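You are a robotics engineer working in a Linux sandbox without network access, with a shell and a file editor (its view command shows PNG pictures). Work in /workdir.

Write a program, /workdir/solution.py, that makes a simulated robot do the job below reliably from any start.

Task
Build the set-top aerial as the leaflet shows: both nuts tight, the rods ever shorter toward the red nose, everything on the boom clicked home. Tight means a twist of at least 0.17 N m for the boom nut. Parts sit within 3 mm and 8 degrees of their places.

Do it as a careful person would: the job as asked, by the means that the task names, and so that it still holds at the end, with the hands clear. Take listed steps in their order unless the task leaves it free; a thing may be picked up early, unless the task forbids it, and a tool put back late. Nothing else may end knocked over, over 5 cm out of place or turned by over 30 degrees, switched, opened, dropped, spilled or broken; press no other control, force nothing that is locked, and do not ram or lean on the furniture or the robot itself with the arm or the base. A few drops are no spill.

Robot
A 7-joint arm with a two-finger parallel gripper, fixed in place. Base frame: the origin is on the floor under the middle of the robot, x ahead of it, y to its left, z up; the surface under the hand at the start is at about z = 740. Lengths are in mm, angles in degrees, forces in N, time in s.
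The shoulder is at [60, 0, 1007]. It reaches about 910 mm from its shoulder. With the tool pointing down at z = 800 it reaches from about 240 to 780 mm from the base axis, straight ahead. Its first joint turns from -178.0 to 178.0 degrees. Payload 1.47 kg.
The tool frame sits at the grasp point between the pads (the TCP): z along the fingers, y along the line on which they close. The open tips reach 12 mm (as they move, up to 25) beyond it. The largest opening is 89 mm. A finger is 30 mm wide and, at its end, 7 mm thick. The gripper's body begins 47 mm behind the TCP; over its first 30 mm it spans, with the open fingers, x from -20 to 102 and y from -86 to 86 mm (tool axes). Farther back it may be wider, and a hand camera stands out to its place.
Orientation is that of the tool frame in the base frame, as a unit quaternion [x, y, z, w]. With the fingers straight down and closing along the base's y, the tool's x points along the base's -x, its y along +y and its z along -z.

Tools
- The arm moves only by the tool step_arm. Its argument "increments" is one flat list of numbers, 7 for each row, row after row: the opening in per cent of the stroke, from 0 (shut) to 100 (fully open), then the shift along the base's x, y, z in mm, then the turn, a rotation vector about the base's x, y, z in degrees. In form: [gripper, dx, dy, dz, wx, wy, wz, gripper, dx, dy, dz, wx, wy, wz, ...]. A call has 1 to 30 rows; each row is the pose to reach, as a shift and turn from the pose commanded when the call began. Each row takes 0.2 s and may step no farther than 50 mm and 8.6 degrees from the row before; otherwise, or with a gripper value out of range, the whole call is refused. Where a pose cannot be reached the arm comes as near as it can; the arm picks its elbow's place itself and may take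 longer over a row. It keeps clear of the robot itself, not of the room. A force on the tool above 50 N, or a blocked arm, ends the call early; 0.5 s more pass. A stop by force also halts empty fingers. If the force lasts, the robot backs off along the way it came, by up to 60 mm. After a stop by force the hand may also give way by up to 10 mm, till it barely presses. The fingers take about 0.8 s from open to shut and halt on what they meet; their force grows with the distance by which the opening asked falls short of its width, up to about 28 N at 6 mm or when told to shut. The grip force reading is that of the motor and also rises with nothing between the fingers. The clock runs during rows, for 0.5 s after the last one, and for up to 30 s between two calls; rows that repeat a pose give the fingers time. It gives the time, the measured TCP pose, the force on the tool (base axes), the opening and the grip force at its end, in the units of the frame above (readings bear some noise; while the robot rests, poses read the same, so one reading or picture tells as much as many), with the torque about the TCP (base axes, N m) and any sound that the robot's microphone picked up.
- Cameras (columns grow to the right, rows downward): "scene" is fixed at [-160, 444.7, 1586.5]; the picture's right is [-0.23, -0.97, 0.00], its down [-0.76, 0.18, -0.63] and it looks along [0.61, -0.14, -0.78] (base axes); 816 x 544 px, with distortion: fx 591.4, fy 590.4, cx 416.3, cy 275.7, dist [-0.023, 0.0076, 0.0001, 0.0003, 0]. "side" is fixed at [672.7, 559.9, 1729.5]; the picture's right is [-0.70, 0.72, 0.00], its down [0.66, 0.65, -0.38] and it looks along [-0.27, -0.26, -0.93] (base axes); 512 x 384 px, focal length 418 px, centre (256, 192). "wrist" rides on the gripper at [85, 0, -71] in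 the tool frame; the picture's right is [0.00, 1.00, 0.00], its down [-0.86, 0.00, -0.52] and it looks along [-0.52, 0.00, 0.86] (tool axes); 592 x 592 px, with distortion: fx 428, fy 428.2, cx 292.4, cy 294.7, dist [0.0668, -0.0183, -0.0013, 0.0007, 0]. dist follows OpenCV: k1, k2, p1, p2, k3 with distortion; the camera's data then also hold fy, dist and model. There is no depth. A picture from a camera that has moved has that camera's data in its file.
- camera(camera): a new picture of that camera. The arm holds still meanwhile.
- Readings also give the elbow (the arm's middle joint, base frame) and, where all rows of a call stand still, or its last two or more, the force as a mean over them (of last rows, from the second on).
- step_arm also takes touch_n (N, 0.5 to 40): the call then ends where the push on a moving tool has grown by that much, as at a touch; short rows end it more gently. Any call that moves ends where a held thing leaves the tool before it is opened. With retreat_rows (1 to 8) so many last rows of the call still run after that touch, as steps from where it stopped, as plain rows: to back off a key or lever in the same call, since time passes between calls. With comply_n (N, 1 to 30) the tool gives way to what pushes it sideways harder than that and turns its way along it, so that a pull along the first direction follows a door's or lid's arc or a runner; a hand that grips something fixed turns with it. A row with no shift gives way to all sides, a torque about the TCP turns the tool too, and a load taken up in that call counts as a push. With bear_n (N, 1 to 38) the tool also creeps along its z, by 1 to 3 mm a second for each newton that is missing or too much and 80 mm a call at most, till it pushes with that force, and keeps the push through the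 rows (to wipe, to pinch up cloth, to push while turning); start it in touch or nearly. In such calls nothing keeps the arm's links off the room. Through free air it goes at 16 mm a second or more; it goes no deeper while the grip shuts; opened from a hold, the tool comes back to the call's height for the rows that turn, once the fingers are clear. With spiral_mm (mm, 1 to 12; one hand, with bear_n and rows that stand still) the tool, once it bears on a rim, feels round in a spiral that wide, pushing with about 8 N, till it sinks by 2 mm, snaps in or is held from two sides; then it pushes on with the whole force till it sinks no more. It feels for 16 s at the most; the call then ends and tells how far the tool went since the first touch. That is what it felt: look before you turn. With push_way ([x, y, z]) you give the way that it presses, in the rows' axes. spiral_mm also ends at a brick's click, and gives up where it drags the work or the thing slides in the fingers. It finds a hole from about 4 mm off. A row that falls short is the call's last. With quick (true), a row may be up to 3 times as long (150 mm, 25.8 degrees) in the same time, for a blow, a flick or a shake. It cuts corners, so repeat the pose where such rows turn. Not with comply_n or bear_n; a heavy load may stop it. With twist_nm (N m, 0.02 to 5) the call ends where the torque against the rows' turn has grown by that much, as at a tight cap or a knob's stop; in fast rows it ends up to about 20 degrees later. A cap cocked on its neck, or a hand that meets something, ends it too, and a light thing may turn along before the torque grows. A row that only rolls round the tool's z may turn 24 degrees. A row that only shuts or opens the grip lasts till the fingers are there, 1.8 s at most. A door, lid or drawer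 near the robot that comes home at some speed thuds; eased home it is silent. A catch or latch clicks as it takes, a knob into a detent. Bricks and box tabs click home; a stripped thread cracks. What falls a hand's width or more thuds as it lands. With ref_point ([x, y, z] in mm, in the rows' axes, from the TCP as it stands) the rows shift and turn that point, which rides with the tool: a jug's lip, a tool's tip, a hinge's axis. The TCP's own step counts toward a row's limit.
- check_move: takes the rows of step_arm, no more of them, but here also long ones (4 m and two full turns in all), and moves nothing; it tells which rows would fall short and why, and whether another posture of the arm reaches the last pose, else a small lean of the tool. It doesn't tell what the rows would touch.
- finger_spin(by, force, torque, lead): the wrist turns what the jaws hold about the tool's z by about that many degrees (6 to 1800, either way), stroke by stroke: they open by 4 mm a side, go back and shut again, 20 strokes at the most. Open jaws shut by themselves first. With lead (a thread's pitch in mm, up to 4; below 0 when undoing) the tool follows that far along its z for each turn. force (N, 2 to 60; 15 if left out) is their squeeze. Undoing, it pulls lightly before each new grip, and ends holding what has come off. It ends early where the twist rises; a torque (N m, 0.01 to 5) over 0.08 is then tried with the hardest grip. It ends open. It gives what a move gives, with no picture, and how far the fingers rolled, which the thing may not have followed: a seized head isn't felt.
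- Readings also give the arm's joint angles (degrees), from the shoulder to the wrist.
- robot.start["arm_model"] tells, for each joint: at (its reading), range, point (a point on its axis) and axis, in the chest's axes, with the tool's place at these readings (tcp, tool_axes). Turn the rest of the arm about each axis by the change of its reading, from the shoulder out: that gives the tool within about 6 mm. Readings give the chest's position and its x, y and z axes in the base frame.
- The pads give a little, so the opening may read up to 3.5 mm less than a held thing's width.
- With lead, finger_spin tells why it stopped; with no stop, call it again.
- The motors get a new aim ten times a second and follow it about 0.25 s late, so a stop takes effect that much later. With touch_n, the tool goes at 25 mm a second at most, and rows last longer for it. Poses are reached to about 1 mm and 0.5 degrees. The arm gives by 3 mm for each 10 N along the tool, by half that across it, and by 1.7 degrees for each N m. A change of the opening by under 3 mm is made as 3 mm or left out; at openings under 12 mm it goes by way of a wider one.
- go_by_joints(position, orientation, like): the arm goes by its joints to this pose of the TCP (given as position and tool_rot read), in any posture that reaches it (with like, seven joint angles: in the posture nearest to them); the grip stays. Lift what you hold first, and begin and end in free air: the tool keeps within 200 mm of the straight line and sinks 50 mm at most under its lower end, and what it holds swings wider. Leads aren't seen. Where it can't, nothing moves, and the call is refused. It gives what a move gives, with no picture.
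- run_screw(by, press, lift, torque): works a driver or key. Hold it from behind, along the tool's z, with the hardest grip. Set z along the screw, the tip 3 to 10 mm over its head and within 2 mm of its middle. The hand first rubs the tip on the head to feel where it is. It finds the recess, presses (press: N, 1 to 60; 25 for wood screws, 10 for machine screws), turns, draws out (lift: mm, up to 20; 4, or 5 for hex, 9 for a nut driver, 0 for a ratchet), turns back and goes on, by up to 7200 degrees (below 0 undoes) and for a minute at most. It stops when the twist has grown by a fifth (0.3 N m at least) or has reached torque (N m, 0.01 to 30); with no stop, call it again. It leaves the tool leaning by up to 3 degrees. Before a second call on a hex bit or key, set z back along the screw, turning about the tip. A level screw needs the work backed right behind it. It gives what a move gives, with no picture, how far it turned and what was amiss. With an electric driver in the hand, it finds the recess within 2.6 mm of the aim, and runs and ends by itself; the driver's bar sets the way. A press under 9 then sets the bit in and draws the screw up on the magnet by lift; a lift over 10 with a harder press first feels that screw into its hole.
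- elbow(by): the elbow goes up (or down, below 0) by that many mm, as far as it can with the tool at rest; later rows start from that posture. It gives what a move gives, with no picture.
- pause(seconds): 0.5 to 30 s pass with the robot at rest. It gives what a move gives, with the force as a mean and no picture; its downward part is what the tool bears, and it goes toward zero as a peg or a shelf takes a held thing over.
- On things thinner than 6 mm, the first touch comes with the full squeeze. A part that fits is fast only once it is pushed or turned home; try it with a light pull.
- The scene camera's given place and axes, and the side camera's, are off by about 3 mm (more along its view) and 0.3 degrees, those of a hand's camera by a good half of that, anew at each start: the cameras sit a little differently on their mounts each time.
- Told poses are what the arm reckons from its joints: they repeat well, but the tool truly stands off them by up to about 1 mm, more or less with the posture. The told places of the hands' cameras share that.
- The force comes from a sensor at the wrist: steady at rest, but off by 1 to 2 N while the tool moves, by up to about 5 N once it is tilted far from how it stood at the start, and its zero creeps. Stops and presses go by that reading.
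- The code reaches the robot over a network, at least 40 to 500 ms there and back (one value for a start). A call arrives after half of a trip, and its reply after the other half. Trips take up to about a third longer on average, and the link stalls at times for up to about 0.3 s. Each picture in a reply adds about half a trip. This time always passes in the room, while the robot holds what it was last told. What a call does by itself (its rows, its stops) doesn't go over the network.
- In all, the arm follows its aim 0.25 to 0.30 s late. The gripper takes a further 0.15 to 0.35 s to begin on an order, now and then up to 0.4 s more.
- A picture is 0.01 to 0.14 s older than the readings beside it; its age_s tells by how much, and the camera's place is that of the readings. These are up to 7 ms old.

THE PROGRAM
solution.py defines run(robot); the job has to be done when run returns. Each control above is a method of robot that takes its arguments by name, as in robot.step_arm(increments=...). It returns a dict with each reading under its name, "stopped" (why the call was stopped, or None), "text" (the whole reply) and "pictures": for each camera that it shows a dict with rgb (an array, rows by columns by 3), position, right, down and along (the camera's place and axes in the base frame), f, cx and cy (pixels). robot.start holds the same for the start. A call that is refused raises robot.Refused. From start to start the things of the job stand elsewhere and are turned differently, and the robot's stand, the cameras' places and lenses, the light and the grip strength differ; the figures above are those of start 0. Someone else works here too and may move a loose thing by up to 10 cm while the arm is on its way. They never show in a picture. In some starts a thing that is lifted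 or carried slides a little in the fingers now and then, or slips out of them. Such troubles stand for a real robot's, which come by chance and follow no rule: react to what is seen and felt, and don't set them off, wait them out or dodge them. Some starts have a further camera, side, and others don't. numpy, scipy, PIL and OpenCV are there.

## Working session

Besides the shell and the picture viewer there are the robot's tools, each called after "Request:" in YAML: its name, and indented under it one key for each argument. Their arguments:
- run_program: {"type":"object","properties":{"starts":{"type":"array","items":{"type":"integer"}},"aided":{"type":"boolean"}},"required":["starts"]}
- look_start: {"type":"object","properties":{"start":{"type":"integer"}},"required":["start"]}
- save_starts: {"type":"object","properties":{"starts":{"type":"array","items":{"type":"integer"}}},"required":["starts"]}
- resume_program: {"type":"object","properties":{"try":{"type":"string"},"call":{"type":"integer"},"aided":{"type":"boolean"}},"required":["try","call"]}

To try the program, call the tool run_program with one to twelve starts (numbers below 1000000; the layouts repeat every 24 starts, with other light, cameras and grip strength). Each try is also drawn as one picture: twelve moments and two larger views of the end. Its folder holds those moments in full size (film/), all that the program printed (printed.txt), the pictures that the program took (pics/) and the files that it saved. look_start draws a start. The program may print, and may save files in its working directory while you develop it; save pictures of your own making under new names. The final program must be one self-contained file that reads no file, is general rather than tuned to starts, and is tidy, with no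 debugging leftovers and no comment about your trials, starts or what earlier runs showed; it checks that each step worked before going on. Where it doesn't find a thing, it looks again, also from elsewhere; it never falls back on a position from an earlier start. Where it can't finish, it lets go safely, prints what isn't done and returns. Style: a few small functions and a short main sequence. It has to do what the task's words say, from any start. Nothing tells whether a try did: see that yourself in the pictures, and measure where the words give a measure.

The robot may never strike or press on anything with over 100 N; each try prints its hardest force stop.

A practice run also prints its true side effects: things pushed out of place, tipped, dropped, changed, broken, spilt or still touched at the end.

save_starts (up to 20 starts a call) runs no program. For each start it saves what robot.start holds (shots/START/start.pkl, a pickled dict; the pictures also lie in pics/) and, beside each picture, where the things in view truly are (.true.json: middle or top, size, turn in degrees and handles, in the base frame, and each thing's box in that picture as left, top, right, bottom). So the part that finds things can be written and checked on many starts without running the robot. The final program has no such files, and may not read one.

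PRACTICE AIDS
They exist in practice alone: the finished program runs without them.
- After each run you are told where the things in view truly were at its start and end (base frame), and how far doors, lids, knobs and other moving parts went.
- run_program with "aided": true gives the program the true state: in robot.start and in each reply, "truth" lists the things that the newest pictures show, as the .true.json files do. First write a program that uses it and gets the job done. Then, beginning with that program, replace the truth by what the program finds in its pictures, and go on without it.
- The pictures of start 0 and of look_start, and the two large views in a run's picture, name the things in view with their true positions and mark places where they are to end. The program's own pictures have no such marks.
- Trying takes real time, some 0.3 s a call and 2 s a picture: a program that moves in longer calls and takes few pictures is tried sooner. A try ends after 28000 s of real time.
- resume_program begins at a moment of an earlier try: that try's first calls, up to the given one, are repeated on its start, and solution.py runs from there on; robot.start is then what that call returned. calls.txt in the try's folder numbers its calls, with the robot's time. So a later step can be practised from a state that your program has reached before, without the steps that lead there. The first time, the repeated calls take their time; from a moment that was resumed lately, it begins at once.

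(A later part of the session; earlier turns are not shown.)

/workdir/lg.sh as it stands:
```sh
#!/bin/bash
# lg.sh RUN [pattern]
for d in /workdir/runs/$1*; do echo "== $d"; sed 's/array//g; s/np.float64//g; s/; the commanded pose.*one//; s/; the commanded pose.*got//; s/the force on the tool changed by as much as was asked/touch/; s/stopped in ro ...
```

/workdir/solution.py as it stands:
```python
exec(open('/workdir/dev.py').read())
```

Request:
run_program:
  starts: [150,151,152,153,154,155,156,157,158,159]
  aided: true

```text
start 150: the program ran to its end; ended at 1081 s after 484 calls; force stops 0; side effects: none; picture: runs/050_start150/film.png
truly, at the start (base frame, mm): aerial boom middle [296.0, 294.0, 763.0], turned -45.0 degrees; boom pillar middle [136.0, 441.0, 768.0], turned -108.0 degrees; boom pillar middle [253.0, 423.0, 768.0], turned -117.0 degrees; boom nut middle [494.0, 223.0, 754.0], turned 115.0 degrees; boom nut middle [477.0, 168.0, 754.0], turned -70.0 degrees; aerial rod middle [576.0, 209.0, 760.0], turned -45.0 degrees; aerial rod middle [235.0, 550.0, 760.0], turned -45.0 degrees; aerial rod middle [630.0, 155.0, 760.0], turned -45.0 degrees; aerial rod middle [181.0, 603.0, 760.0], turned -45.0 degrees; aerial rod middle [298.0, 234.0, 757.0], turned -135.0 degrees; aerial rod middle [155.0, 630.0, 760.0], turned -45.0 degrees; aerial rod middle [208.0, 576.0, 760.0], turned -45.0 degrees; aerial rod middle [603.0, 182.0, 760.0], turned -45.0 degrees; twin-rod reflector middle [435.0, 499.0, 779.0], turned 45.0 degrees; terminal box middle [322.0, 357.0, 764.0], turned -45.0 degrees; terminal box lid middle [373.0, 306.0, 755.0], turned -54.0 degrees
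truly, at the end (base frame, mm): aerial boom middle [400.0, 399.0, 809.0], turned -44.0 degrees; boom pillar middle [478.0, 322.0, 782.0], turned -173.0 degrees; boom pillar middle [320.0, 478.0, 782.0], turned -121.0 degrees; boom nut middle [319.0, 478.0, 822.0], turned 140.0 degrees; boom nut middle [478.0, 322.0, 822.0], turned -76.0 degrees; aerial rod middle [341.0, 457.0, 818.0], turned -44.0 degrees; aerial rod middle [364.0, 435.0, 818.0], turned 136.0 degrees; aerial rod middle [387.0, 412.0, 818.0], turned -44.0 degrees; aerial rod middle [409.0, 390.0, 818.0], turned -45.0 degrees; aerial rod middle [432.0, 368.0, 818.0], turned -45.0 degrees; aerial rod middle [455.0, 345.0, 818.0], turned -45.0 degrees; aerial rod middle [501.0, 300.0, 818.0], turned -45.0 degrees; aerial rod middle [524.0, 278.0, 818.0], turned -45.0 degrees; twin-rod reflector middle [274.0, 523.0, 837.0], turned -45.0 degrees; terminal box middle [297.0, 501.0, 822.0], turned -44.0 degrees; terminal box lid middle [297.0, 501.0, 839.0], turned -45.0 degrees
The aerial is built.

start 151: the program ran to its end; ended at 1271 s after 554 calls; force stops 0; side effects: none; picture: runs/050_start151/film.png
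truly, at the start (base frame, mm): aerial boom middle [296.0, 364.0, 763.0], turned -45.0 degrees; boom pillar middle [247.0, 549.0, 768.0], turned -106.0 degrees; boom pillar middle [312.0, 621.0, 768.0], turned 165.0 degrees; boom nut middle [560.0, 410.0, 754.0], turned 98.0 degrees; boom nut middle [448.0, 276.0, 754.0], turned 145.0 degrees; aerial rod middle [576.0, 280.0, 760.0], turned -45.0 degrees; aerial rod middle [175.0, 561.0, 757.0], turned 131.0 degrees; aerial rod middle [630.0, 226.0, 760.0], turned -45.0 degrees; aerial rod middle [181.0, 674.0, 760.0], turned -45.0 degrees; aerial rod middle [549.0, 306.0, 760.0], turned -45.0 degrees; aerial rod middle [155.0, 701.0, 760.0], turned -45.0 degrees; aerial rod middle [208.0, 647.0, 760.0], turned -45.0 degrees; aerial rod middle [603.0, 253.0, 760.0], turned -45.0 degrees; twin-rod reflector middle [452.0, 547.0, 779.0], turned 50.0 degrees; terminal box middle [213.0, 382.0, 758.0], turned 167.0 degrees; terminal box lid middle [418.0, 342.0, 755.0], turned -10.0 degrees
truly, at the end (base frame, mm): aerial boom middle [402.0, 470.0, 809.0], turned -45.0 degrees; boom pillar middle [479.0, 392.0, 782.0], turned -149.0 degrees; boom pillar middle [322.0, 550.0, 782.0], turned 152.0 degrees; boom nut middle [321.0, 550.0, 822.0], turned 169.0 degrees; boom nut middle [478.0, 393.0, 822.0], turned 125.0 degrees; aerial rod middle [343.0, 529.0, 818.0], turned -45.0 degrees; aerial rod middle [366.0, 507.0, 818.0], turned -46.0 degrees; aerial rod middle [388.0, 484.0, 818.0], turned -45.0 degrees; aerial rod middle [411.0, 461.0, 818.0], turned -45.0 degrees; aerial rod middle [433.0, 439.0, 818.0], turned 135.0 degrees; aerial rod middle [456.0, 416.0, 818.0], turned -45.0 degrees; aerial rod middle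 [501.0, 371.0, 818.0], turned -45.0 degrees; aerial rod middle [524.0, 348.0, 818.0], turned -45.0 degrees; twin-rod reflector middle [277.0, 596.0, 837.0], turned 134.0 degrees; terminal box middle [299.0, 573.0, 822.0], turned 135.0 degrees; terminal box lid middle [299.0, 573.0, 839.0], turned -45.0 degrees
The aerial is built.

start 152: the program ran to its end; ended at 1420 s after 652 calls; force stops 0; side effects: none; picture: runs/050_start152/film.png
truly, at the start (base frame, mm): aerial boom middle [261.0, 400.0, 763.0], turned -45.0 degrees; boom pillar middle [44.0, 716.0, 760.0], turned 93.0 degrees; boom pillar middle [225.0, 629.0, 768.0], turned 85.0 degrees; boom nut middle [397.0, 335.0, 754.0], turned 127.0 degrees; boom nut middle [495.0, 400.0, 754.0], turned -37.0 degrees; aerial rod middle [541.0, 315.0, 760.0], turned -45.0 degrees; aerial rod middle [200.0, 656.0, 760.0], turned -45.0 degrees; aerial rod middle [595.0, 261.0, 760.0], turned -45.0 degrees; aerial rod middle [146.0, 709.0, 760.0], turned -45.0 degrees; aerial rod middle [514.0, 342.0, 760.0], turned -45.0 degrees; aerial rod middle [130.0, 797.0, 753.0], turned 139.0 degrees; aerial rod middle [173.0, 682.0, 760.0], turned -45.0 degrees; aerial rod middle [568.0, 288.0, 760.0], turned -45.0 degrees; twin-rod reflector middle [399.0, 605.0, 779.0], turned 45.0 degrees; terminal box middle [236.0, 519.0, 760.0], turned 77.0 degrees; terminal box lid middle [293.0, 429.0, 755.0], turned -161.0 degrees
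truly, at the end (base frame, mm): aerial boom middle [365.0, 505.0, 809.0], turned -46.0 degrees; boom pillar middle [287.0, 586.0, 782.0], turned 67.0 degrees; boom pillar middle [442.0, 427.0, 782.0], turned 41.0 degrees; boom nut middle [287.0, 586.0, 822.0], turned 106.0 degrees; boom nut middle [442.0, 427.0, 822.0], turned -84.0 degrees; aerial rod middle [307.0, 564.0, 818.0], turned -45.0 degrees; aerial rod middle [329.0, 541.0, 818.0], turned -46.0 degrees; aerial rod middle [352.0, 519.0, 818.0], turned -46.0 degrees; aerial rod middle [374.0, 496.0, 818.0], turned -46.0 degrees; aerial rod middle [397.0, 473.0, 818.0], turned 134.0 degrees; aerial rod middle [419.0, 450.0, 818.0], turned 134.0 degrees; aerial rod middle [464.0, 404.0, 818.0], turned -46.0 degrees; aerial rod middle [486.0, 382.0, 818.0], turned -46.0 degrees; twin-rod reflector middle [241.0, 631.0, 837.0], turned -45.0 degrees; terminal box middle [264.0, 608.0, 822.0], turned 134.0 degrees; terminal box lid middle [264.0, 608.0, 839.0], turned 134.0 degrees
The aerial is built.

start 153: the program ran to its end; ended at 1242 s after 538 calls; force stops 0; side effects: none; picture: runs/050_start153/film.png
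truly, at the start (base frame, mm): aerial boom middle [261.0, 400.0, 763.0], turned -45.0 degrees; boom pillar middle [121.0, 490.0, 768.0], turned 22.0 degrees; boom pillar middle [310.0, 276.0, 760.0], turned 162.0 degrees; boom nut middle [575.0, 455.0, 754.0], turned -13.0 degrees; boom nut middle [496.0, 386.0, 754.0], turned 103.0 degrees; aerial rod middle [541.0, 315.0, 760.0], turned -45.0 degrees; aerial rod middle [200.0, 656.0, 760.0], turned -45.0 degrees; aerial rod middle [595.0, 261.0, 760.0], turned -45.0 degrees; aerial rod middle [146.0, 709.0, 760.0], turned -45.0 degrees; aerial rod middle [514.0, 342.0, 760.0], turned -45.0 degrees; aerial rod middle [119.0, 736.0, 760.0], turned -45.0 degrees; aerial rod middle [173.0, 682.0, 760.0], turned -45.0 degrees; aerial rod middle [568.0, 288.0, 760.0], turned -45.0 degrees; twin-rod reflector middle [399.0, 605.0, 779.0], turned 45.0 degrees; terminal box middle [188.0, 569.0, 760.0], turned -64.0 degrees; terminal box lid middle [327.0, 423.0, 755.0], turned -45.0 degrees
truly, at the end (base frame, mm): aerial boom middle [366.0, 506.0, 809.0], turned -45.0 degrees; boom pillar middle [443.0, 429.0, 782.0], turned -14.0 degrees; boom pillar middle [286.0, 585.0, 782.0], turned -180.0 degrees; boom nut middle [443.0, 428.0, 822.0], turned -36.0 degrees; boom nut middle [286.0, 585.0, 822.0], turned 47.0 degrees; aerial rod middle [307.0, 565.0, 818.0], turned -44.0 degrees; aerial rod middle [330.0, 542.0, 818.0], turned -45.0 degrees; aerial rod middle [353.0, 520.0, 818.0], turned -45.0 degrees; aerial rod middle [375.0, 497.0, 818.0], turned -45.0 degrees; aerial rod middle [398.0, 474.0, 818.0], turned 135.0 degrees; aerial rod middle [421.0, 452.0, 818.0], turned -45.0 degrees; aerial rod middle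 [466.0, 406.0, 818.0], turned -45.0 degrees; aerial rod middle [489.0, 384.0, 818.0], turned -45.0 degrees; twin-rod reflector middle [241.0, 631.0, 837.0], turned -45.0 degrees; terminal box middle [264.0, 609.0, 822.0], turned 135.0 degrees; terminal box lid middle [264.0, 609.0, 839.0], turned -45.0 degrees
The aerial is built.

start 154: the program ran to its end; ended at 1606 s after 686 calls; force stops 0; side effects: none; picture: runs/050_start154/film.png
truly, at the start (base frame, mm): aerial boom middle [332.0, 329.0, 763.0], turned -45.0 degrees; boom pillar middle [280.0, 522.0, 768.0], turned 81.0 degrees; boom pillar middle [254.0, 470.0, 768.0], turned 180.0 degrees; boom nut middle [551.0, 303.0, 754.0], turned -62.0 degrees; boom nut middle [617.0, 359.0, 754.0], turned -143.0 degrees; aerial rod middle [612.0, 244.0, 760.0], turned -45.0 degrees; aerial rod middle [271.0, 585.0, 760.0], turned -45.0 degrees; aerial rod middle [665.0, 190.0, 760.0], turned -45.0 degrees; aerial rod middle [217.0, 639.0, 760.0], turned -45.0 degrees; aerial rod middle [585.0, 271.0, 760.0], turned -45.0 degrees; aerial rod middle [214.0, 691.0, 757.0], turned -44.0 degrees; aerial rod middle [217.0, 585.0, 757.0], turned -43.0 degrees; aerial rod middle [638.0, 217.0, 760.0], turned -45.0 degrees; twin-rod reflector middle [470.0, 534.0, 779.0], turned 45.0 degrees; terminal box middle [329.0, 259.0, 755.0], turned -135.0 degrees; terminal box lid middle [428.0, 295.0, 755.0], turned 88.0 degrees
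truly, at the end (base frame, mm): aerial boom middle [438.0, 435.0, 809.0], turned -45.0 degrees; boom pillar middle [357.0, 515.0, 782.0], turned 65.0 degrees; boom pillar middle [514.0, 357.0, 782.0], turned 138.0 degrees; boom nut middle [357.0, 514.0, 822.0], turned -134.0 degrees; boom nut middle [514.0, 357.0, 822.0], turned -160.0 degrees; aerial rod middle [379.0, 493.0, 818.0], turned -45.0 degrees; aerial rod middle [402.0, 471.0, 818.0], turned -45.0 degrees; aerial rod middle [424.0, 448.0, 818.0], turned -45.0 degrees; aerial rod middle [447.0, 426.0, 818.0], turned -45.0 degrees; aerial rod middle [469.0, 403.0, 818.0], turned -45.0 degrees; aerial rod middle [492.0, 380.0, 818.0], turned 135.0 degrees; aerial rod middle [537.0, 335.0, 818.0], turned 135.0 degrees; aerial rod middle [560.0, 312.0, 818.0], turned -45.0 degrees; twin-rod reflector middle [313.0, 560.0, 837.0], turned -45.0 degrees; terminal box middle [335.0, 537.0, 822.0], turned 135.0 degrees; terminal box lid middle [335.0, 537.0, 839.0], turned 134.0 degrees
The aerial is built.

start 155: the program ran to its end; ended at 1326 s after 557 calls; force stops 0; side effects: none; picture: runs/050_start155/film.png
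truly, at the start (base frame, mm): aerial boom middle [332.0, 258.0, 763.0], turned -45.0 degrees; boom pillar middle [271.0, 378.0, 768.0], turned -154.0 degrees; boom pillar middle [276.0, 257.0, 768.0], turned -143.0 degrees; boom nut middle [477.0, 176.0, 754.0], turned -67.0 degrees; boom nut middle [628.0, 315.0, 754.0], turned 62.0 degrees; aerial rod middle [612.0, 173.0, 760.0], turned -45.0 degrees; aerial rod middle [271.0, 514.0, 760.0], turned -45.0 degrees; aerial rod middle [665.0, 120.0, 760.0], turned -45.0 degrees; aerial rod middle [217.0, 568.0, 760.0], turned -45.0 degrees; aerial rod middle [585.0, 200.0, 760.0], turned -45.0 degrees; aerial rod middle [132.0, 538.0, 757.0], turned -49.0 degrees; aerial rod middle [244.0, 541.0, 760.0], turned -45.0 degrees; aerial rod middle [638.0, 147.0, 760.0], turned -45.0 degrees; twin-rod reflector middle [470.0, 463.0, 779.0], turned 45.0 degrees; terminal box middle [325.0, 501.0, 760.0], turned -165.0 degrees; terminal box lid middle [361.0, 296.0, 755.0], turned 168.0 degrees
truly, at the end (base frame, mm): aerial boom middle [435.0, 364.0, 809.0], turned -45.0 degrees; boom pillar middle [512.0, 285.0, 782.0], turned 166.0 degrees; boom pillar middle [356.0, 443.0, 782.0], turned -134.0 degrees; boom nut middle [512.0, 286.0, 822.0], turned -91.0 degrees; boom nut middle [356.0, 443.0, 822.0], turned 46.0 degrees; aerial rod middle [377.0, 423.0, 817.0], turned -46.0 degrees; aerial rod middle [400.0, 400.0, 818.0], turned -45.0 degrees; aerial rod middle [422.0, 377.0, 818.0], turned -45.0 degrees; aerial rod middle [445.0, 355.0, 818.0], turned -45.0 degrees; aerial rod middle [467.0, 332.0, 818.0], turned 135.0 degrees; aerial rod middle [490.0, 309.0, 818.0], turned 134.0 degrees; aerial rod middle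 [535.0, 264.0, 818.0], turned -46.0 degrees; aerial rod middle [557.0, 241.0, 818.0], turned -45.0 degrees; twin-rod reflector middle [311.0, 490.0, 837.0], turned -45.0 degrees; terminal box middle [333.0, 467.0, 822.0], turned 135.0 degrees; terminal box lid middle [333.0, 467.0, 839.0], turned 135.0 degrees
The aerial is built.

start 156: the program ran to its end; ended at 1457 s after 635 calls; force stops 0; side effects: none; picture: runs/050_start156/film.png
truly, at the start (base frame, mm): aerial boom middle [296.0, 364.0, 763.0], turned -45.0 degrees; boom pillar middle [201.0, 523.0, 768.0], turned -97.0 degrees; boom pillar middle [247.0, 480.0, 768.0], turned 123.0 degrees; boom nut middle [586.0, 468.0, 754.0], turned -71.0 degrees; boom nut middle [539.0, 357.0, 754.0], turned 135.0 degrees; aerial rod middle [576.0, 280.0, 760.0], turned -45.0 degrees; aerial rod middle [235.0, 620.0, 760.0], turned -45.0 degrees; aerial rod middle [656.0, 199.0, 753.0], turned -30.0 degrees; aerial rod middle [182.0, 414.0, 757.0], turned -135.0 degrees; aerial rod middle [549.0, 306.0, 760.0], turned -45.0 degrees; aerial rod middle [174.0, 748.0, 757.0], turned 136.0 degrees; aerial rod middle [208.0, 647.0, 760.0], turned -45.0 degrees; aerial rod middle [603.0, 253.0, 760.0], turned -45.0 degrees; twin-rod reflector middle [435.0, 569.0, 779.0], turned 45.0 degrees; terminal box middle [322.0, 428.0, 764.0], turned -45.0 degrees; terminal box lid middle [362.0, 388.0, 755.0], turned -45.0 degrees
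truly, at the end (base frame, mm): aerial boom middle [402.0, 470.0, 809.0], turned -45.0 degrees; boom pillar middle [321.0, 550.0, 782.0], turned -109.0 degrees; boom pillar middle [478.0, 393.0, 782.0], turned 93.0 degrees; boom nut middle [321.0, 550.0, 822.0], turned -104.0 degrees; boom nut middle [478.0, 393.0, 822.0], turned 81.0 degrees; aerial rod middle [343.0, 529.0, 818.0], turned -45.0 degrees; aerial rod middle [366.0, 506.0, 818.0], turned -45.0 degrees; aerial rod middle [388.0, 483.0, 818.0], turned -45.0 degrees; aerial rod middle [411.0, 461.0, 818.0], turned 135.0 degrees; aerial rod middle [433.0, 438.0, 818.0], turned 135.0 degrees; aerial rod middle [456.0, 415.0, 818.0], turned -45.0 degrees; aerial rod middle [501.0, 370.0, 818.0], turned -46.0 degrees; aerial rod middle [524.0, 347.0, 818.0], turned -45.0 degrees; twin-rod reflector middle [277.0, 595.0, 837.0], turned -46.0 degrees; terminal box middle [300.0, 573.0, 822.0], turned -45.0 degrees; terminal box lid middle [300.0, 573.0, 839.0], turned -47.0 degrees
The aerial is built.

start 157: the program ran to its end; ended at 1135 s after 496 calls; force stops 0; side effects: none; picture: runs/050_start157/film.png
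truly, at the start (base frame, mm): aerial boom middle [296.0, 364.0, 763.0], turned -45.0 degrees; boom pillar middle [307.0, 419.0, 768.0], turned 168.0 degrees; boom pillar middle [211.0, 369.0, 760.0], turned -14.0 degrees; boom nut middle [375.0, 347.0, 754.0], turned 38.0 degrees; boom nut middle [552.0, 459.0, 754.0], turned 76.0 degrees; aerial rod middle [576.0, 280.0, 760.0], turned -45.0 degrees; aerial rod middle [235.0, 620.0, 760.0], turned -45.0 degrees; aerial rod middle [630.0, 226.0, 760.0], turned -45.0 degrees; aerial rod middle [181.0, 674.0, 760.0], turned -45.0 degrees; aerial rod middle [549.0, 306.0, 760.0], turned -45.0 degrees; aerial rod middle [155.0, 701.0, 760.0], turned -45.0 degrees; aerial rod middle [208.0, 647.0, 760.0], turned -45.0 degrees; aerial rod middle [603.0, 253.0, 760.0], turned -45.0 degrees; twin-rod reflector middle [434.0, 597.0, 779.0], turned 39.0 degrees; terminal box middle [296.0, 305.0, 760.0], turned -147.0 degrees; terminal box lid middle [362.0, 388.0, 755.0], turned -45.0 degrees
truly, at the end (base frame, mm): aerial boom middle [401.0, 469.0, 809.0], turned -45.0 degrees; boom pillar middle [321.0, 550.0, 782.0], turned 167.0 degrees; boom pillar middle [478.0, 392.0, 782.0], turned -31.0 degrees; boom nut middle [478.0, 392.0, 822.0], turned 8.0 degrees; boom nut middle [321.0, 549.0, 822.0], turned 31.0 degrees; aerial rod middle [342.0, 528.0, 818.0], turned -45.0 degrees; aerial rod middle [365.0, 505.0, 818.0], turned -45.0 degrees; aerial rod middle [387.0, 482.0, 818.0], turned -45.0 degrees; aerial rod middle [410.0, 460.0, 818.0], turned -45.0 degrees; aerial rod middle [433.0, 437.0, 818.0], turned 135.0 degrees; aerial rod middle [455.0, 414.0, 818.0], turned -45.0 degrees; aerial rod middle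 [500.0, 369.0, 818.0], turned -45.0 degrees; aerial rod middle [523.0, 346.0, 818.0], turned -45.0 degrees; twin-rod reflector middle [276.0, 594.0, 837.0], turned -45.0 degrees; terminal box middle [299.0, 572.0, 822.0], turned 135.0 degrees; terminal box lid middle [299.0, 572.0, 839.0], turned -45.0 degrees
The aerial is built.

start 158: the program ran to its end; ended at 1425 s after 650 calls; force stops 0; side effects: none; picture: runs/050_start158/film.png
truly, at the start (base frame, mm): aerial boom middle [296.0, 364.0, 763.0], turned -45.0 degrees; boom pillar middle [304.0, 605.0, 768.0], turned -63.0 degrees; boom pillar middle [276.0, 474.0, 768.0], turned -45.0 degrees; boom nut middle [396.0, 332.0, 754.0], turned 48.0 degrees; boom nut middle [537.0, 438.0, 754.0], turned 30.0 degrees; aerial rod middle [576.0, 280.0, 760.0], turned -45.0 degrees; aerial rod middle [235.0, 620.0, 760.0], turned -45.0 degrees; aerial rod middle [659.0, 216.0, 757.0], turned -46.0 degrees; aerial rod middle [181.0, 674.0, 760.0], turned -45.0 degrees; aerial rod middle [560.0, 344.0, 757.0], turned -61.0 degrees; aerial rod middle [155.0, 701.0, 760.0], turned -45.0 degrees; aerial rod middle [208.0, 647.0, 760.0], turned -45.0 degrees; aerial rod middle [603.0, 253.0, 760.0], turned -45.0 degrees; twin-rod reflector middle [435.0, 569.0, 779.0], turned 45.0 degrees; terminal box middle [313.0, 405.0, 760.0], turned -64.0 degrees; terminal box lid middle [362.0, 388.0, 755.0], turned -45.0 degrees
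truly, at the end (base frame, mm): aerial boom middle [400.0, 470.0, 809.0], turned -45.0 degrees; boom pillar middle [320.0, 550.0, 782.0], turned -75.0 degrees; boom pillar middle [477.0, 393.0, 782.0], turned -70.0 degrees; boom nut middle [478.0, 393.0, 822.0], turned 37.0 degrees; boom nut middle [320.0, 549.0, 822.0], turned 94.0 degrees; aerial rod middle [341.0, 528.0, 818.0], turned -44.0 degrees; aerial rod middle [364.0, 506.0, 818.0], turned -44.0 degrees; aerial rod middle [387.0, 483.0, 818.0], turned -45.0 degrees; aerial rod middle [409.0, 461.0, 818.0], turned 135.0 degrees; aerial rod middle [432.0, 438.0, 818.0], turned -44.0 degrees; aerial rod middle [455.0, 416.0, 818.0], turned -45.0 degrees; aerial rod middle [500.0, 371.0, 818.0], turned -44.0 degrees; aerial rod middle [523.0, 348.0, 818.0], turned -44.0 degrees; twin-rod reflector middle [274.0, 594.0, 837.0], turned -44.0 degrees; terminal box middle [297.0, 572.0, 822.0], turned 136.0 degrees; terminal box lid middle [297.0, 572.0, 839.0], turned -43.0 degrees
The aerial is built.

start 159: the program ran to its end; ended at 1613 s after 676 calls; force stops 0; side effects: none; picture: runs/050_start159/film.png
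truly, at the start (base frame, mm): aerial boom middle [261.0, 329.0, 763.0], turned -45.0 degrees; boom pillar middle [251.0, 552.0, 768.0], turned 84.0 degrees; boom pillar middle [96.0, 580.0, 768.0], turned -129.0 degrees; boom nut middle [545.0, 377.0, 754.0], turned -100.0 degrees; boom nut middle [468.0, 286.0, 754.0], turned -129.0 degrees; aerial rod middle [541.0, 244.0, 760.0], turned -45.0 degrees; aerial rod middle [200.0, 585.0, 760.0], turned -45.0 degrees; aerial rod middle [595.0, 190.0, 760.0], turned -45.0 degrees; aerial rod middle [139.0, 738.0, 749.0], turned -51.0 degrees; aerial rod middle [514.0, 271.0, 760.0], turned -45.0 degrees; aerial rod middle [155.0, 701.0, 757.0], turned -47.0 degrees; aerial rod middle [128.0, 559.0, 757.0], turned 128.0 degrees; aerial rod middle [568.0, 217.0, 760.0], turned -45.0 degrees; twin-rod reflector middle [399.0, 534.0, 779.0], turned 45.0 degrees; terminal box middle [286.0, 393.0, 764.0], turned -45.0 degrees; terminal box lid middle [318.0, 327.0, 755.0], turned 52.0 degrees
truly, at the end (base frame, mm): aerial boom middle [365.0, 432.0, 809.0], turned -45.0 degrees; boom pillar middle [442.0, 356.0, 782.0], turned 49.0 degrees; boom pillar middle [285.0, 513.0, 782.0], turned -163.0 degrees; boom nut middle [286.0, 513.0, 822.0], turned -130.0 degrees; boom nut middle [442.0, 356.0, 822.0], turned -29.0 degrees; aerial rod middle [307.0, 491.0, 818.0], turned -45.0 degrees; aerial rod middle [329.0, 468.0, 818.0], turned -45.0 degrees; aerial rod middle [352.0, 446.0, 818.0], turned -46.0 degrees; aerial rod middle [374.0, 423.0, 818.0], turned -46.0 degrees; aerial rod middle [397.0, 400.0, 818.0], turned -45.0 degrees; aerial rod middle [419.0, 378.0, 818.0], turned 135.0 degrees; aerial rod middle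 [464.0, 332.0, 818.0], turned 135.0 degrees; aerial rod middle [487.0, 309.0, 818.0], turned -46.0 degrees; twin-rod reflector middle [240.0, 558.0, 837.0], turned 135.0 degrees; terminal box middle [263.0, 535.0, 822.0], turned -45.0 degrees; terminal box lid middle [263.0, 535.0, 839.0], turned 135.0 degrees
The aerial is built.
```

```bash
cd /workdir && ./lg.sh 050 "SETBACK|no way|secure|trail|pop|Trace|detect.*NONE|shove|thud|crack|met |pressed False|pull False|done rod 120" 110 | grep -v "lies in the way"; for d in runs/050*; do echo -n "$(grep -c 'spin.*twist' $d/log.txt) "; done; echo; cat runs/050*/log.txt | grep -c "resync still"
```

```text
== /workdir/runs/050_start150
[598|161] SETBACK box the box is not where it should be None
[1080|483] done rod 120 11
== /workdir/runs/050_start151
[843|293] SETBACK rod 260 it did not come away freely row 5: the held thing left the tool
[1269|553] done rod 120 11
== /workdir/runs/050_start152
[507|178] pull False [-0.2 -0.3 0.2] 2.699999999999932
[544|199] pull False [0.6 -0.7 -0.8] 3.3999999999999773
[809|258] SETBACK box the box is not where it should be None
[1418|651] done rod 120 11
== /workdir/runs/050_start153
[1240|537] done rod 120 11
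== /workdir/runs/050_start154
[908|298] SETBACK lid it does not sit in the fingers as it should None
[1332|545] SETBACK rod 160 the rod 160 is not where it should be None
[1604|685] done rod 120 11
== /workdir/runs/050_start155
[240|92] SETBACK boom the box is not where it should be None
 <352 step_arm> pop [373.5, 264.8, 864.4] [-0.6, -0.4, -0.3] [0.05, -0.1, 0.01] 18.1 
[1325|556] done rod 120 11
== /workdir/runs/050_start156
[931|345] SETBACK rod 220 the hand was stopped on its way None
[1455|634] done rod 120 11
== /workdir/runs/050_start157
[423|132] SETBACK nut the nut is not where it should be None
[1133|495] done rod 120 11
== /workdir/runs/050_start158
[475|158] SETBACK nut the fingers missed it None
[1072|438] SETBACK rod 200 the hand was stopped on its way row 11: the held thing left the tool
[1424|649] done rod 120 11
== /workdir/runs/050_start159
[57|24] detect rod 200 0 False NONE
[95|28] detect rod 200 0 False NONE
[308|133] pull False [0.1 0.4 0.2] 4.399999999999977
[1002|367] met [-1.6 -1.8 5.2] [0.9 -0.6 0.3] row 5: touch
[1005|369] SETBACK rod 200 the fingers met something None
[1039|383] met [-2.2 -1.4 5.1] [0.8 -1.4 0.7] row 5: touch
[1041|385] SETBACK rod 200 the fingers met something None
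[1083|401] met [-0.4 -0.7 4.6] [2.7 0.6 -0.5] row 5: touch
[1086|403] SETBACK rod 200 the fingers met something None
[1129|422] met [-2.1 -1.5 5.2] [0.4 -1.2 0.4] row 5: touch
[1131|424] SETBACK rod 200 the fingers met something None
[1147|432] no way rod 200 u-366 v87 z1 tilt90
[1611|675] done rod 120 11
2 2 2 2 2 2 2 2 2 2 
13
```

```bash
cd /workdir && ./lg.sh 050_start155 "snap|pop|click|done|gripped|rearrange|pressed|set down" 150 | sed -n '/done box/,/done rod 220/p'; ./lg.sh 050_start159 "." 140 | grep -E "^\[(9[5-9][0-9]|1[0-2][0-9][0-9])\|" | grep -E "detect|rearr|met|no way|set down|sight rod 200|gripped"
```

```text
[828|254] done box 1
[838|260] gripped lid 24.1 24 [-0.4 0.5 -0.3]
 <271 step_arm> snap [332.5, 466.2, 864.5] [-1.6, -4.9, 10.1] [0.03, -0.02, 0.01] 24.1 
[853|271] pressed True [-0.6 -4. 9.9] [332.5 466.2 864.5]
[858|275] done lid 2
[858|275] rearrange rod 240 u-224 v20 z18 tilt0 > 0 lean 30 30 ((17.6), (24.6)) [-0. -10. 34.] [-14. -81. 748.]
[870|281] gripped rod 240 18.1 17.6 [-0.8 -0.4 0.2]
[886|288] set down rod 240 [-0.3 -0.1 0. ] row 4: touch
[900|297] gripped reflector 6.3 6.8 [-0.9 -0.1 -0.1]
 <311 step_arm> snap [310.5, 489.4, 864.9] [-0.9, -2.5, 17.4] [-0.15, 0.08, 0.01] 6.3 
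[920|311] pressed True [-0.2 -2.1 17.6] [310.5 489.4 864.9]
[925|315] done reflector 3
[939|322] gripped rod 260 18.1 18 [0.2 -0.2 0.4]
 <337 step_arm> snap [375.7, 420.9, 849.9] [-2.7, -2.7, 16.6] [-0.12, 0.01, -0.02] 18.1 
[970|337] pressed True [-2.1 -2.3 16.7] [375.7 420.9 849.9]
[974|341] done rod 260 4
[985|348] gripped rod 240 18.1 18 [0.1 -0.4 -0.4]
 <352 step_arm> pop [373.5, 264.8, 864.4] [-0.6, -0.4, -0.3] [0.05, -0.1, 0.01] 18.1 
 <353 step_arm> snap [397.1, 399.9, 887.8] [-0.4, -0.6, -0.2] [0.1, -0.08, 0.0] 18.1 
 <362 step_arm> snap [398.2, 399.3, 849.1] [-3.1, -3.5, 16.3] [0.08, -0.02, 0.0] 18.1 
[1006|362] pressed True [-2.6 -2.9 16.6] [398.2 399.3 849.1]
[1010|366] done rod 240 5
[1023|373] gripped rod 220 18.1 18 [-0.1 0.1 -0.1]
 <388 step_arm> snap [420.3, 375.8, 849.1] [-1.3, -1.4, 16.0] [-0.11, 0.0, 0.03] 18.1 
[1050|388] pressed True [-0.7 -0.6 16.1] [420.3 375.8 849.1]
[1055|392] done rod 220 6
[964|344] gripped rod 220 18.0 18 [0.7 -0.9 -0. ]
[987|361] rearrange rod 200 u-366 v87 z1 tilt90 > 90 lean 30 30 (6.8, 19.8) [-23. 83. 18.] [277. -90. 757.]
[997|365] sight rod 200 0.4 [0.2 -0.93 0. ] [0. 0. 0.71]
[1002|367] met [-1.6 -1.8 5.2] [0.9 -0.6 0.3] row 5: touch
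[1005|369] SETBACK rod 200 the fingers met something None
[1026|378] detect rod 200 0.56 True u-366 v87 z1 tilt90
[1026|378] rearrange rod 200 u-366 v87 z1 tilt90 > 90 lean 30 30 (6.8, 19.8) [-23. 83. 18.] [277. -90. 757.]
[1035|381] sight rod 200 0.41 [0.24 -0.81 0. ] [0. 0. 0.78]
[1039|383] met [-2.2 -1.4 5.1] [0.8 -1.4 0.7] row 5: touch
[1041|385] SETBACK rod 200 the fingers met something None
[1063|394] detect rod 200 0.56 True u-366 v87 z1 tilt90
[1063|394] rearrange rod 200 u-366 v87 z1 tilt90 > 90 lean 30 30 (6.8, 19.8) [-23. 83. 18.] [-311. -72. 757.]
[1079|399] sight rod 200 0.41 [0.67 0.51 0. ] [0. -0. 0.37]
[1083|401] met [-0.4 -0.7 4.6] [2.7 0.6 -0.5] row 5: touch
[1086|403] SETBACK rod 200 the fingers met something None
[1106|413] detect rod 200 0.58 True u-366 v87 z1 tilt90
[1106|413] rearrange rod 200 u-366 v87 z1 tilt90 > 90 lean 30 30 (6.8, 19.8) [-23. 83. 18.] [-311. -72. 757.]
[1125|420] sight rod 200 0.41 [0.55 0.81 0. ] [0. -0. 0.38]
[1129|422] met [-2.1 -1.5 5.2] [0.4 -1.2 0.4] row 5: touch
[1131|424] SETBACK rod 200 the fingers met something None
[1147|432] detect rod 200 0.59 True u-366 v87 z1 tilt90
[1147|432] no way rod 200 u-366 v87 z1 tilt90
[1147|432] rearrange rod 160 u-329 v72 z9 tilt90 > 15 lean 20 55 (6.8, 13.8) [-22. 34. 26.] [-244. 83. 750.]
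[1161|438] gripped rod 160 6.8 6.8 [-0.1 0. -0. ]
[1180|447] set down rod 160 [-0.1 -0.1 0.1] row 4: touch
[1208|459] detect rod 160 0.66 True u-246 v83 z18 tilt0
[1208|459] rearrange rod 200 u-366 v87 z1 tilt90 > 90 lean 15 15 ((24.5), (37.5)) [-30. -8. 12.] [49. -66. 757.]
[1215|462] sight rod 200 0.54 [-0.2 -0.3 0. ] [-0. 0. 0.12]
[1221|465] gripped rod 200 24.9 24.5 [-0.5 0.6 1.1]
[1235|471] set down rod 200 [0.1 0.6 0. ] row 4: touch
[1265|484] detect rod 200 0.59 True u59 v-81 z9 tilt90
[1265|484] rearrange rod 200 u59 v-81 z9 tilt90 > 15 lean 20 55 (6.8, 13.8) [-22. 34. 26.] [288. -109. 750.]
[1272|487] sight rod 200 0.46 [-0.36 0.61 0. ] [0. 0. -0.02]
[1278|490] gripped rod 200 6.8 6.8 [-0.4 -0. 0.3]
[1294|497] set down rod 200 [0.2 -0.6 0.2] row 4: touch
```

```bash
cd /workdir && python3 build.py && cp solution.py v/sol_c.py && cp -r src v/src_051 && python3 -m py_compile solution.py && grep -nE "open\(|pickle|truth|/workdir|import |print\(|TODO|debug" solution.py; grep -n -B3 -A12 "def follow" solution.py; tail -16 solution.py; grep -nE "^\s*(pass|else:)\s*$" solution.py | head
```

```text
long match_edges 40
2092 lines; 0 over 120
6:import collections
7:import contextlib
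8:import functools
9:import itertools
11:import cv2
12:import numpy as np
13:from scipy.spatial import cKDTree
14:from scipy.spatial.distance import cdist
15:from scipy.spatial.transform import Rotation
2088:        print("The aerial is built.")
2090:        print(f"Stopped, since {trouble}. Not mounted: {', '.join(step.name for step in builder.scene.to_do())}.")
641-        body = carry(pose, np.r_[hand_shape(20).sparse, hand_shape(89).corners, self.load])
642-        return shift(Z * ((height(body) if callable(height) else height) - body[:, 2]).max(initial=0)) @ pose
643-
644:    def follow(self, *stations, **options):
645-        """Goes to each station in turn, where nothing should be in the way; a free tool makes up for a miss."""
646-        for station in stations:
647-            stopped = self.move(station, **options)
648-            if not stopped and not alike(self.pose, station, 2.2, 1.2) and norm(self.force) < 7:
649-                self.rows([self.aim])
650-                self.aim = self.pose
651-                stopped = self.move(station, **options)
652-            if stopped or norm(self.pose[:3, 3] - station[:3, 3]) > 5:
653-                raise Setback("the hand was stopped on its way")
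654-
655-    def overhead(self, pose, height):
656-        """A reachable pose over this one, above a height, with its joint angles; or None."""
        arm, scene = self.arm, self.scene
        with contextlib.suppress(Setback, GiveUp):
            self.free_hand()
        with contextlib.suppress(Setback):
            arm.move(arm.raised(arm.aim, scene.ceiling + 60 if scene.board else 0))


def run(robot):
    builder = Builder(robot)
    try:
        builder.scene.survey()
        builder.build()
        print("The aerial is built.")
    except (Setback, GiveUp) as trouble:
        print(f"Stopped, since {trouble}. Not mounted: {', '.join(step.name for step in builder.scene.to_do())}.")
    builder.withdraw()
446:    else:
920:    else:
1203:                else:
1807:        else:
```

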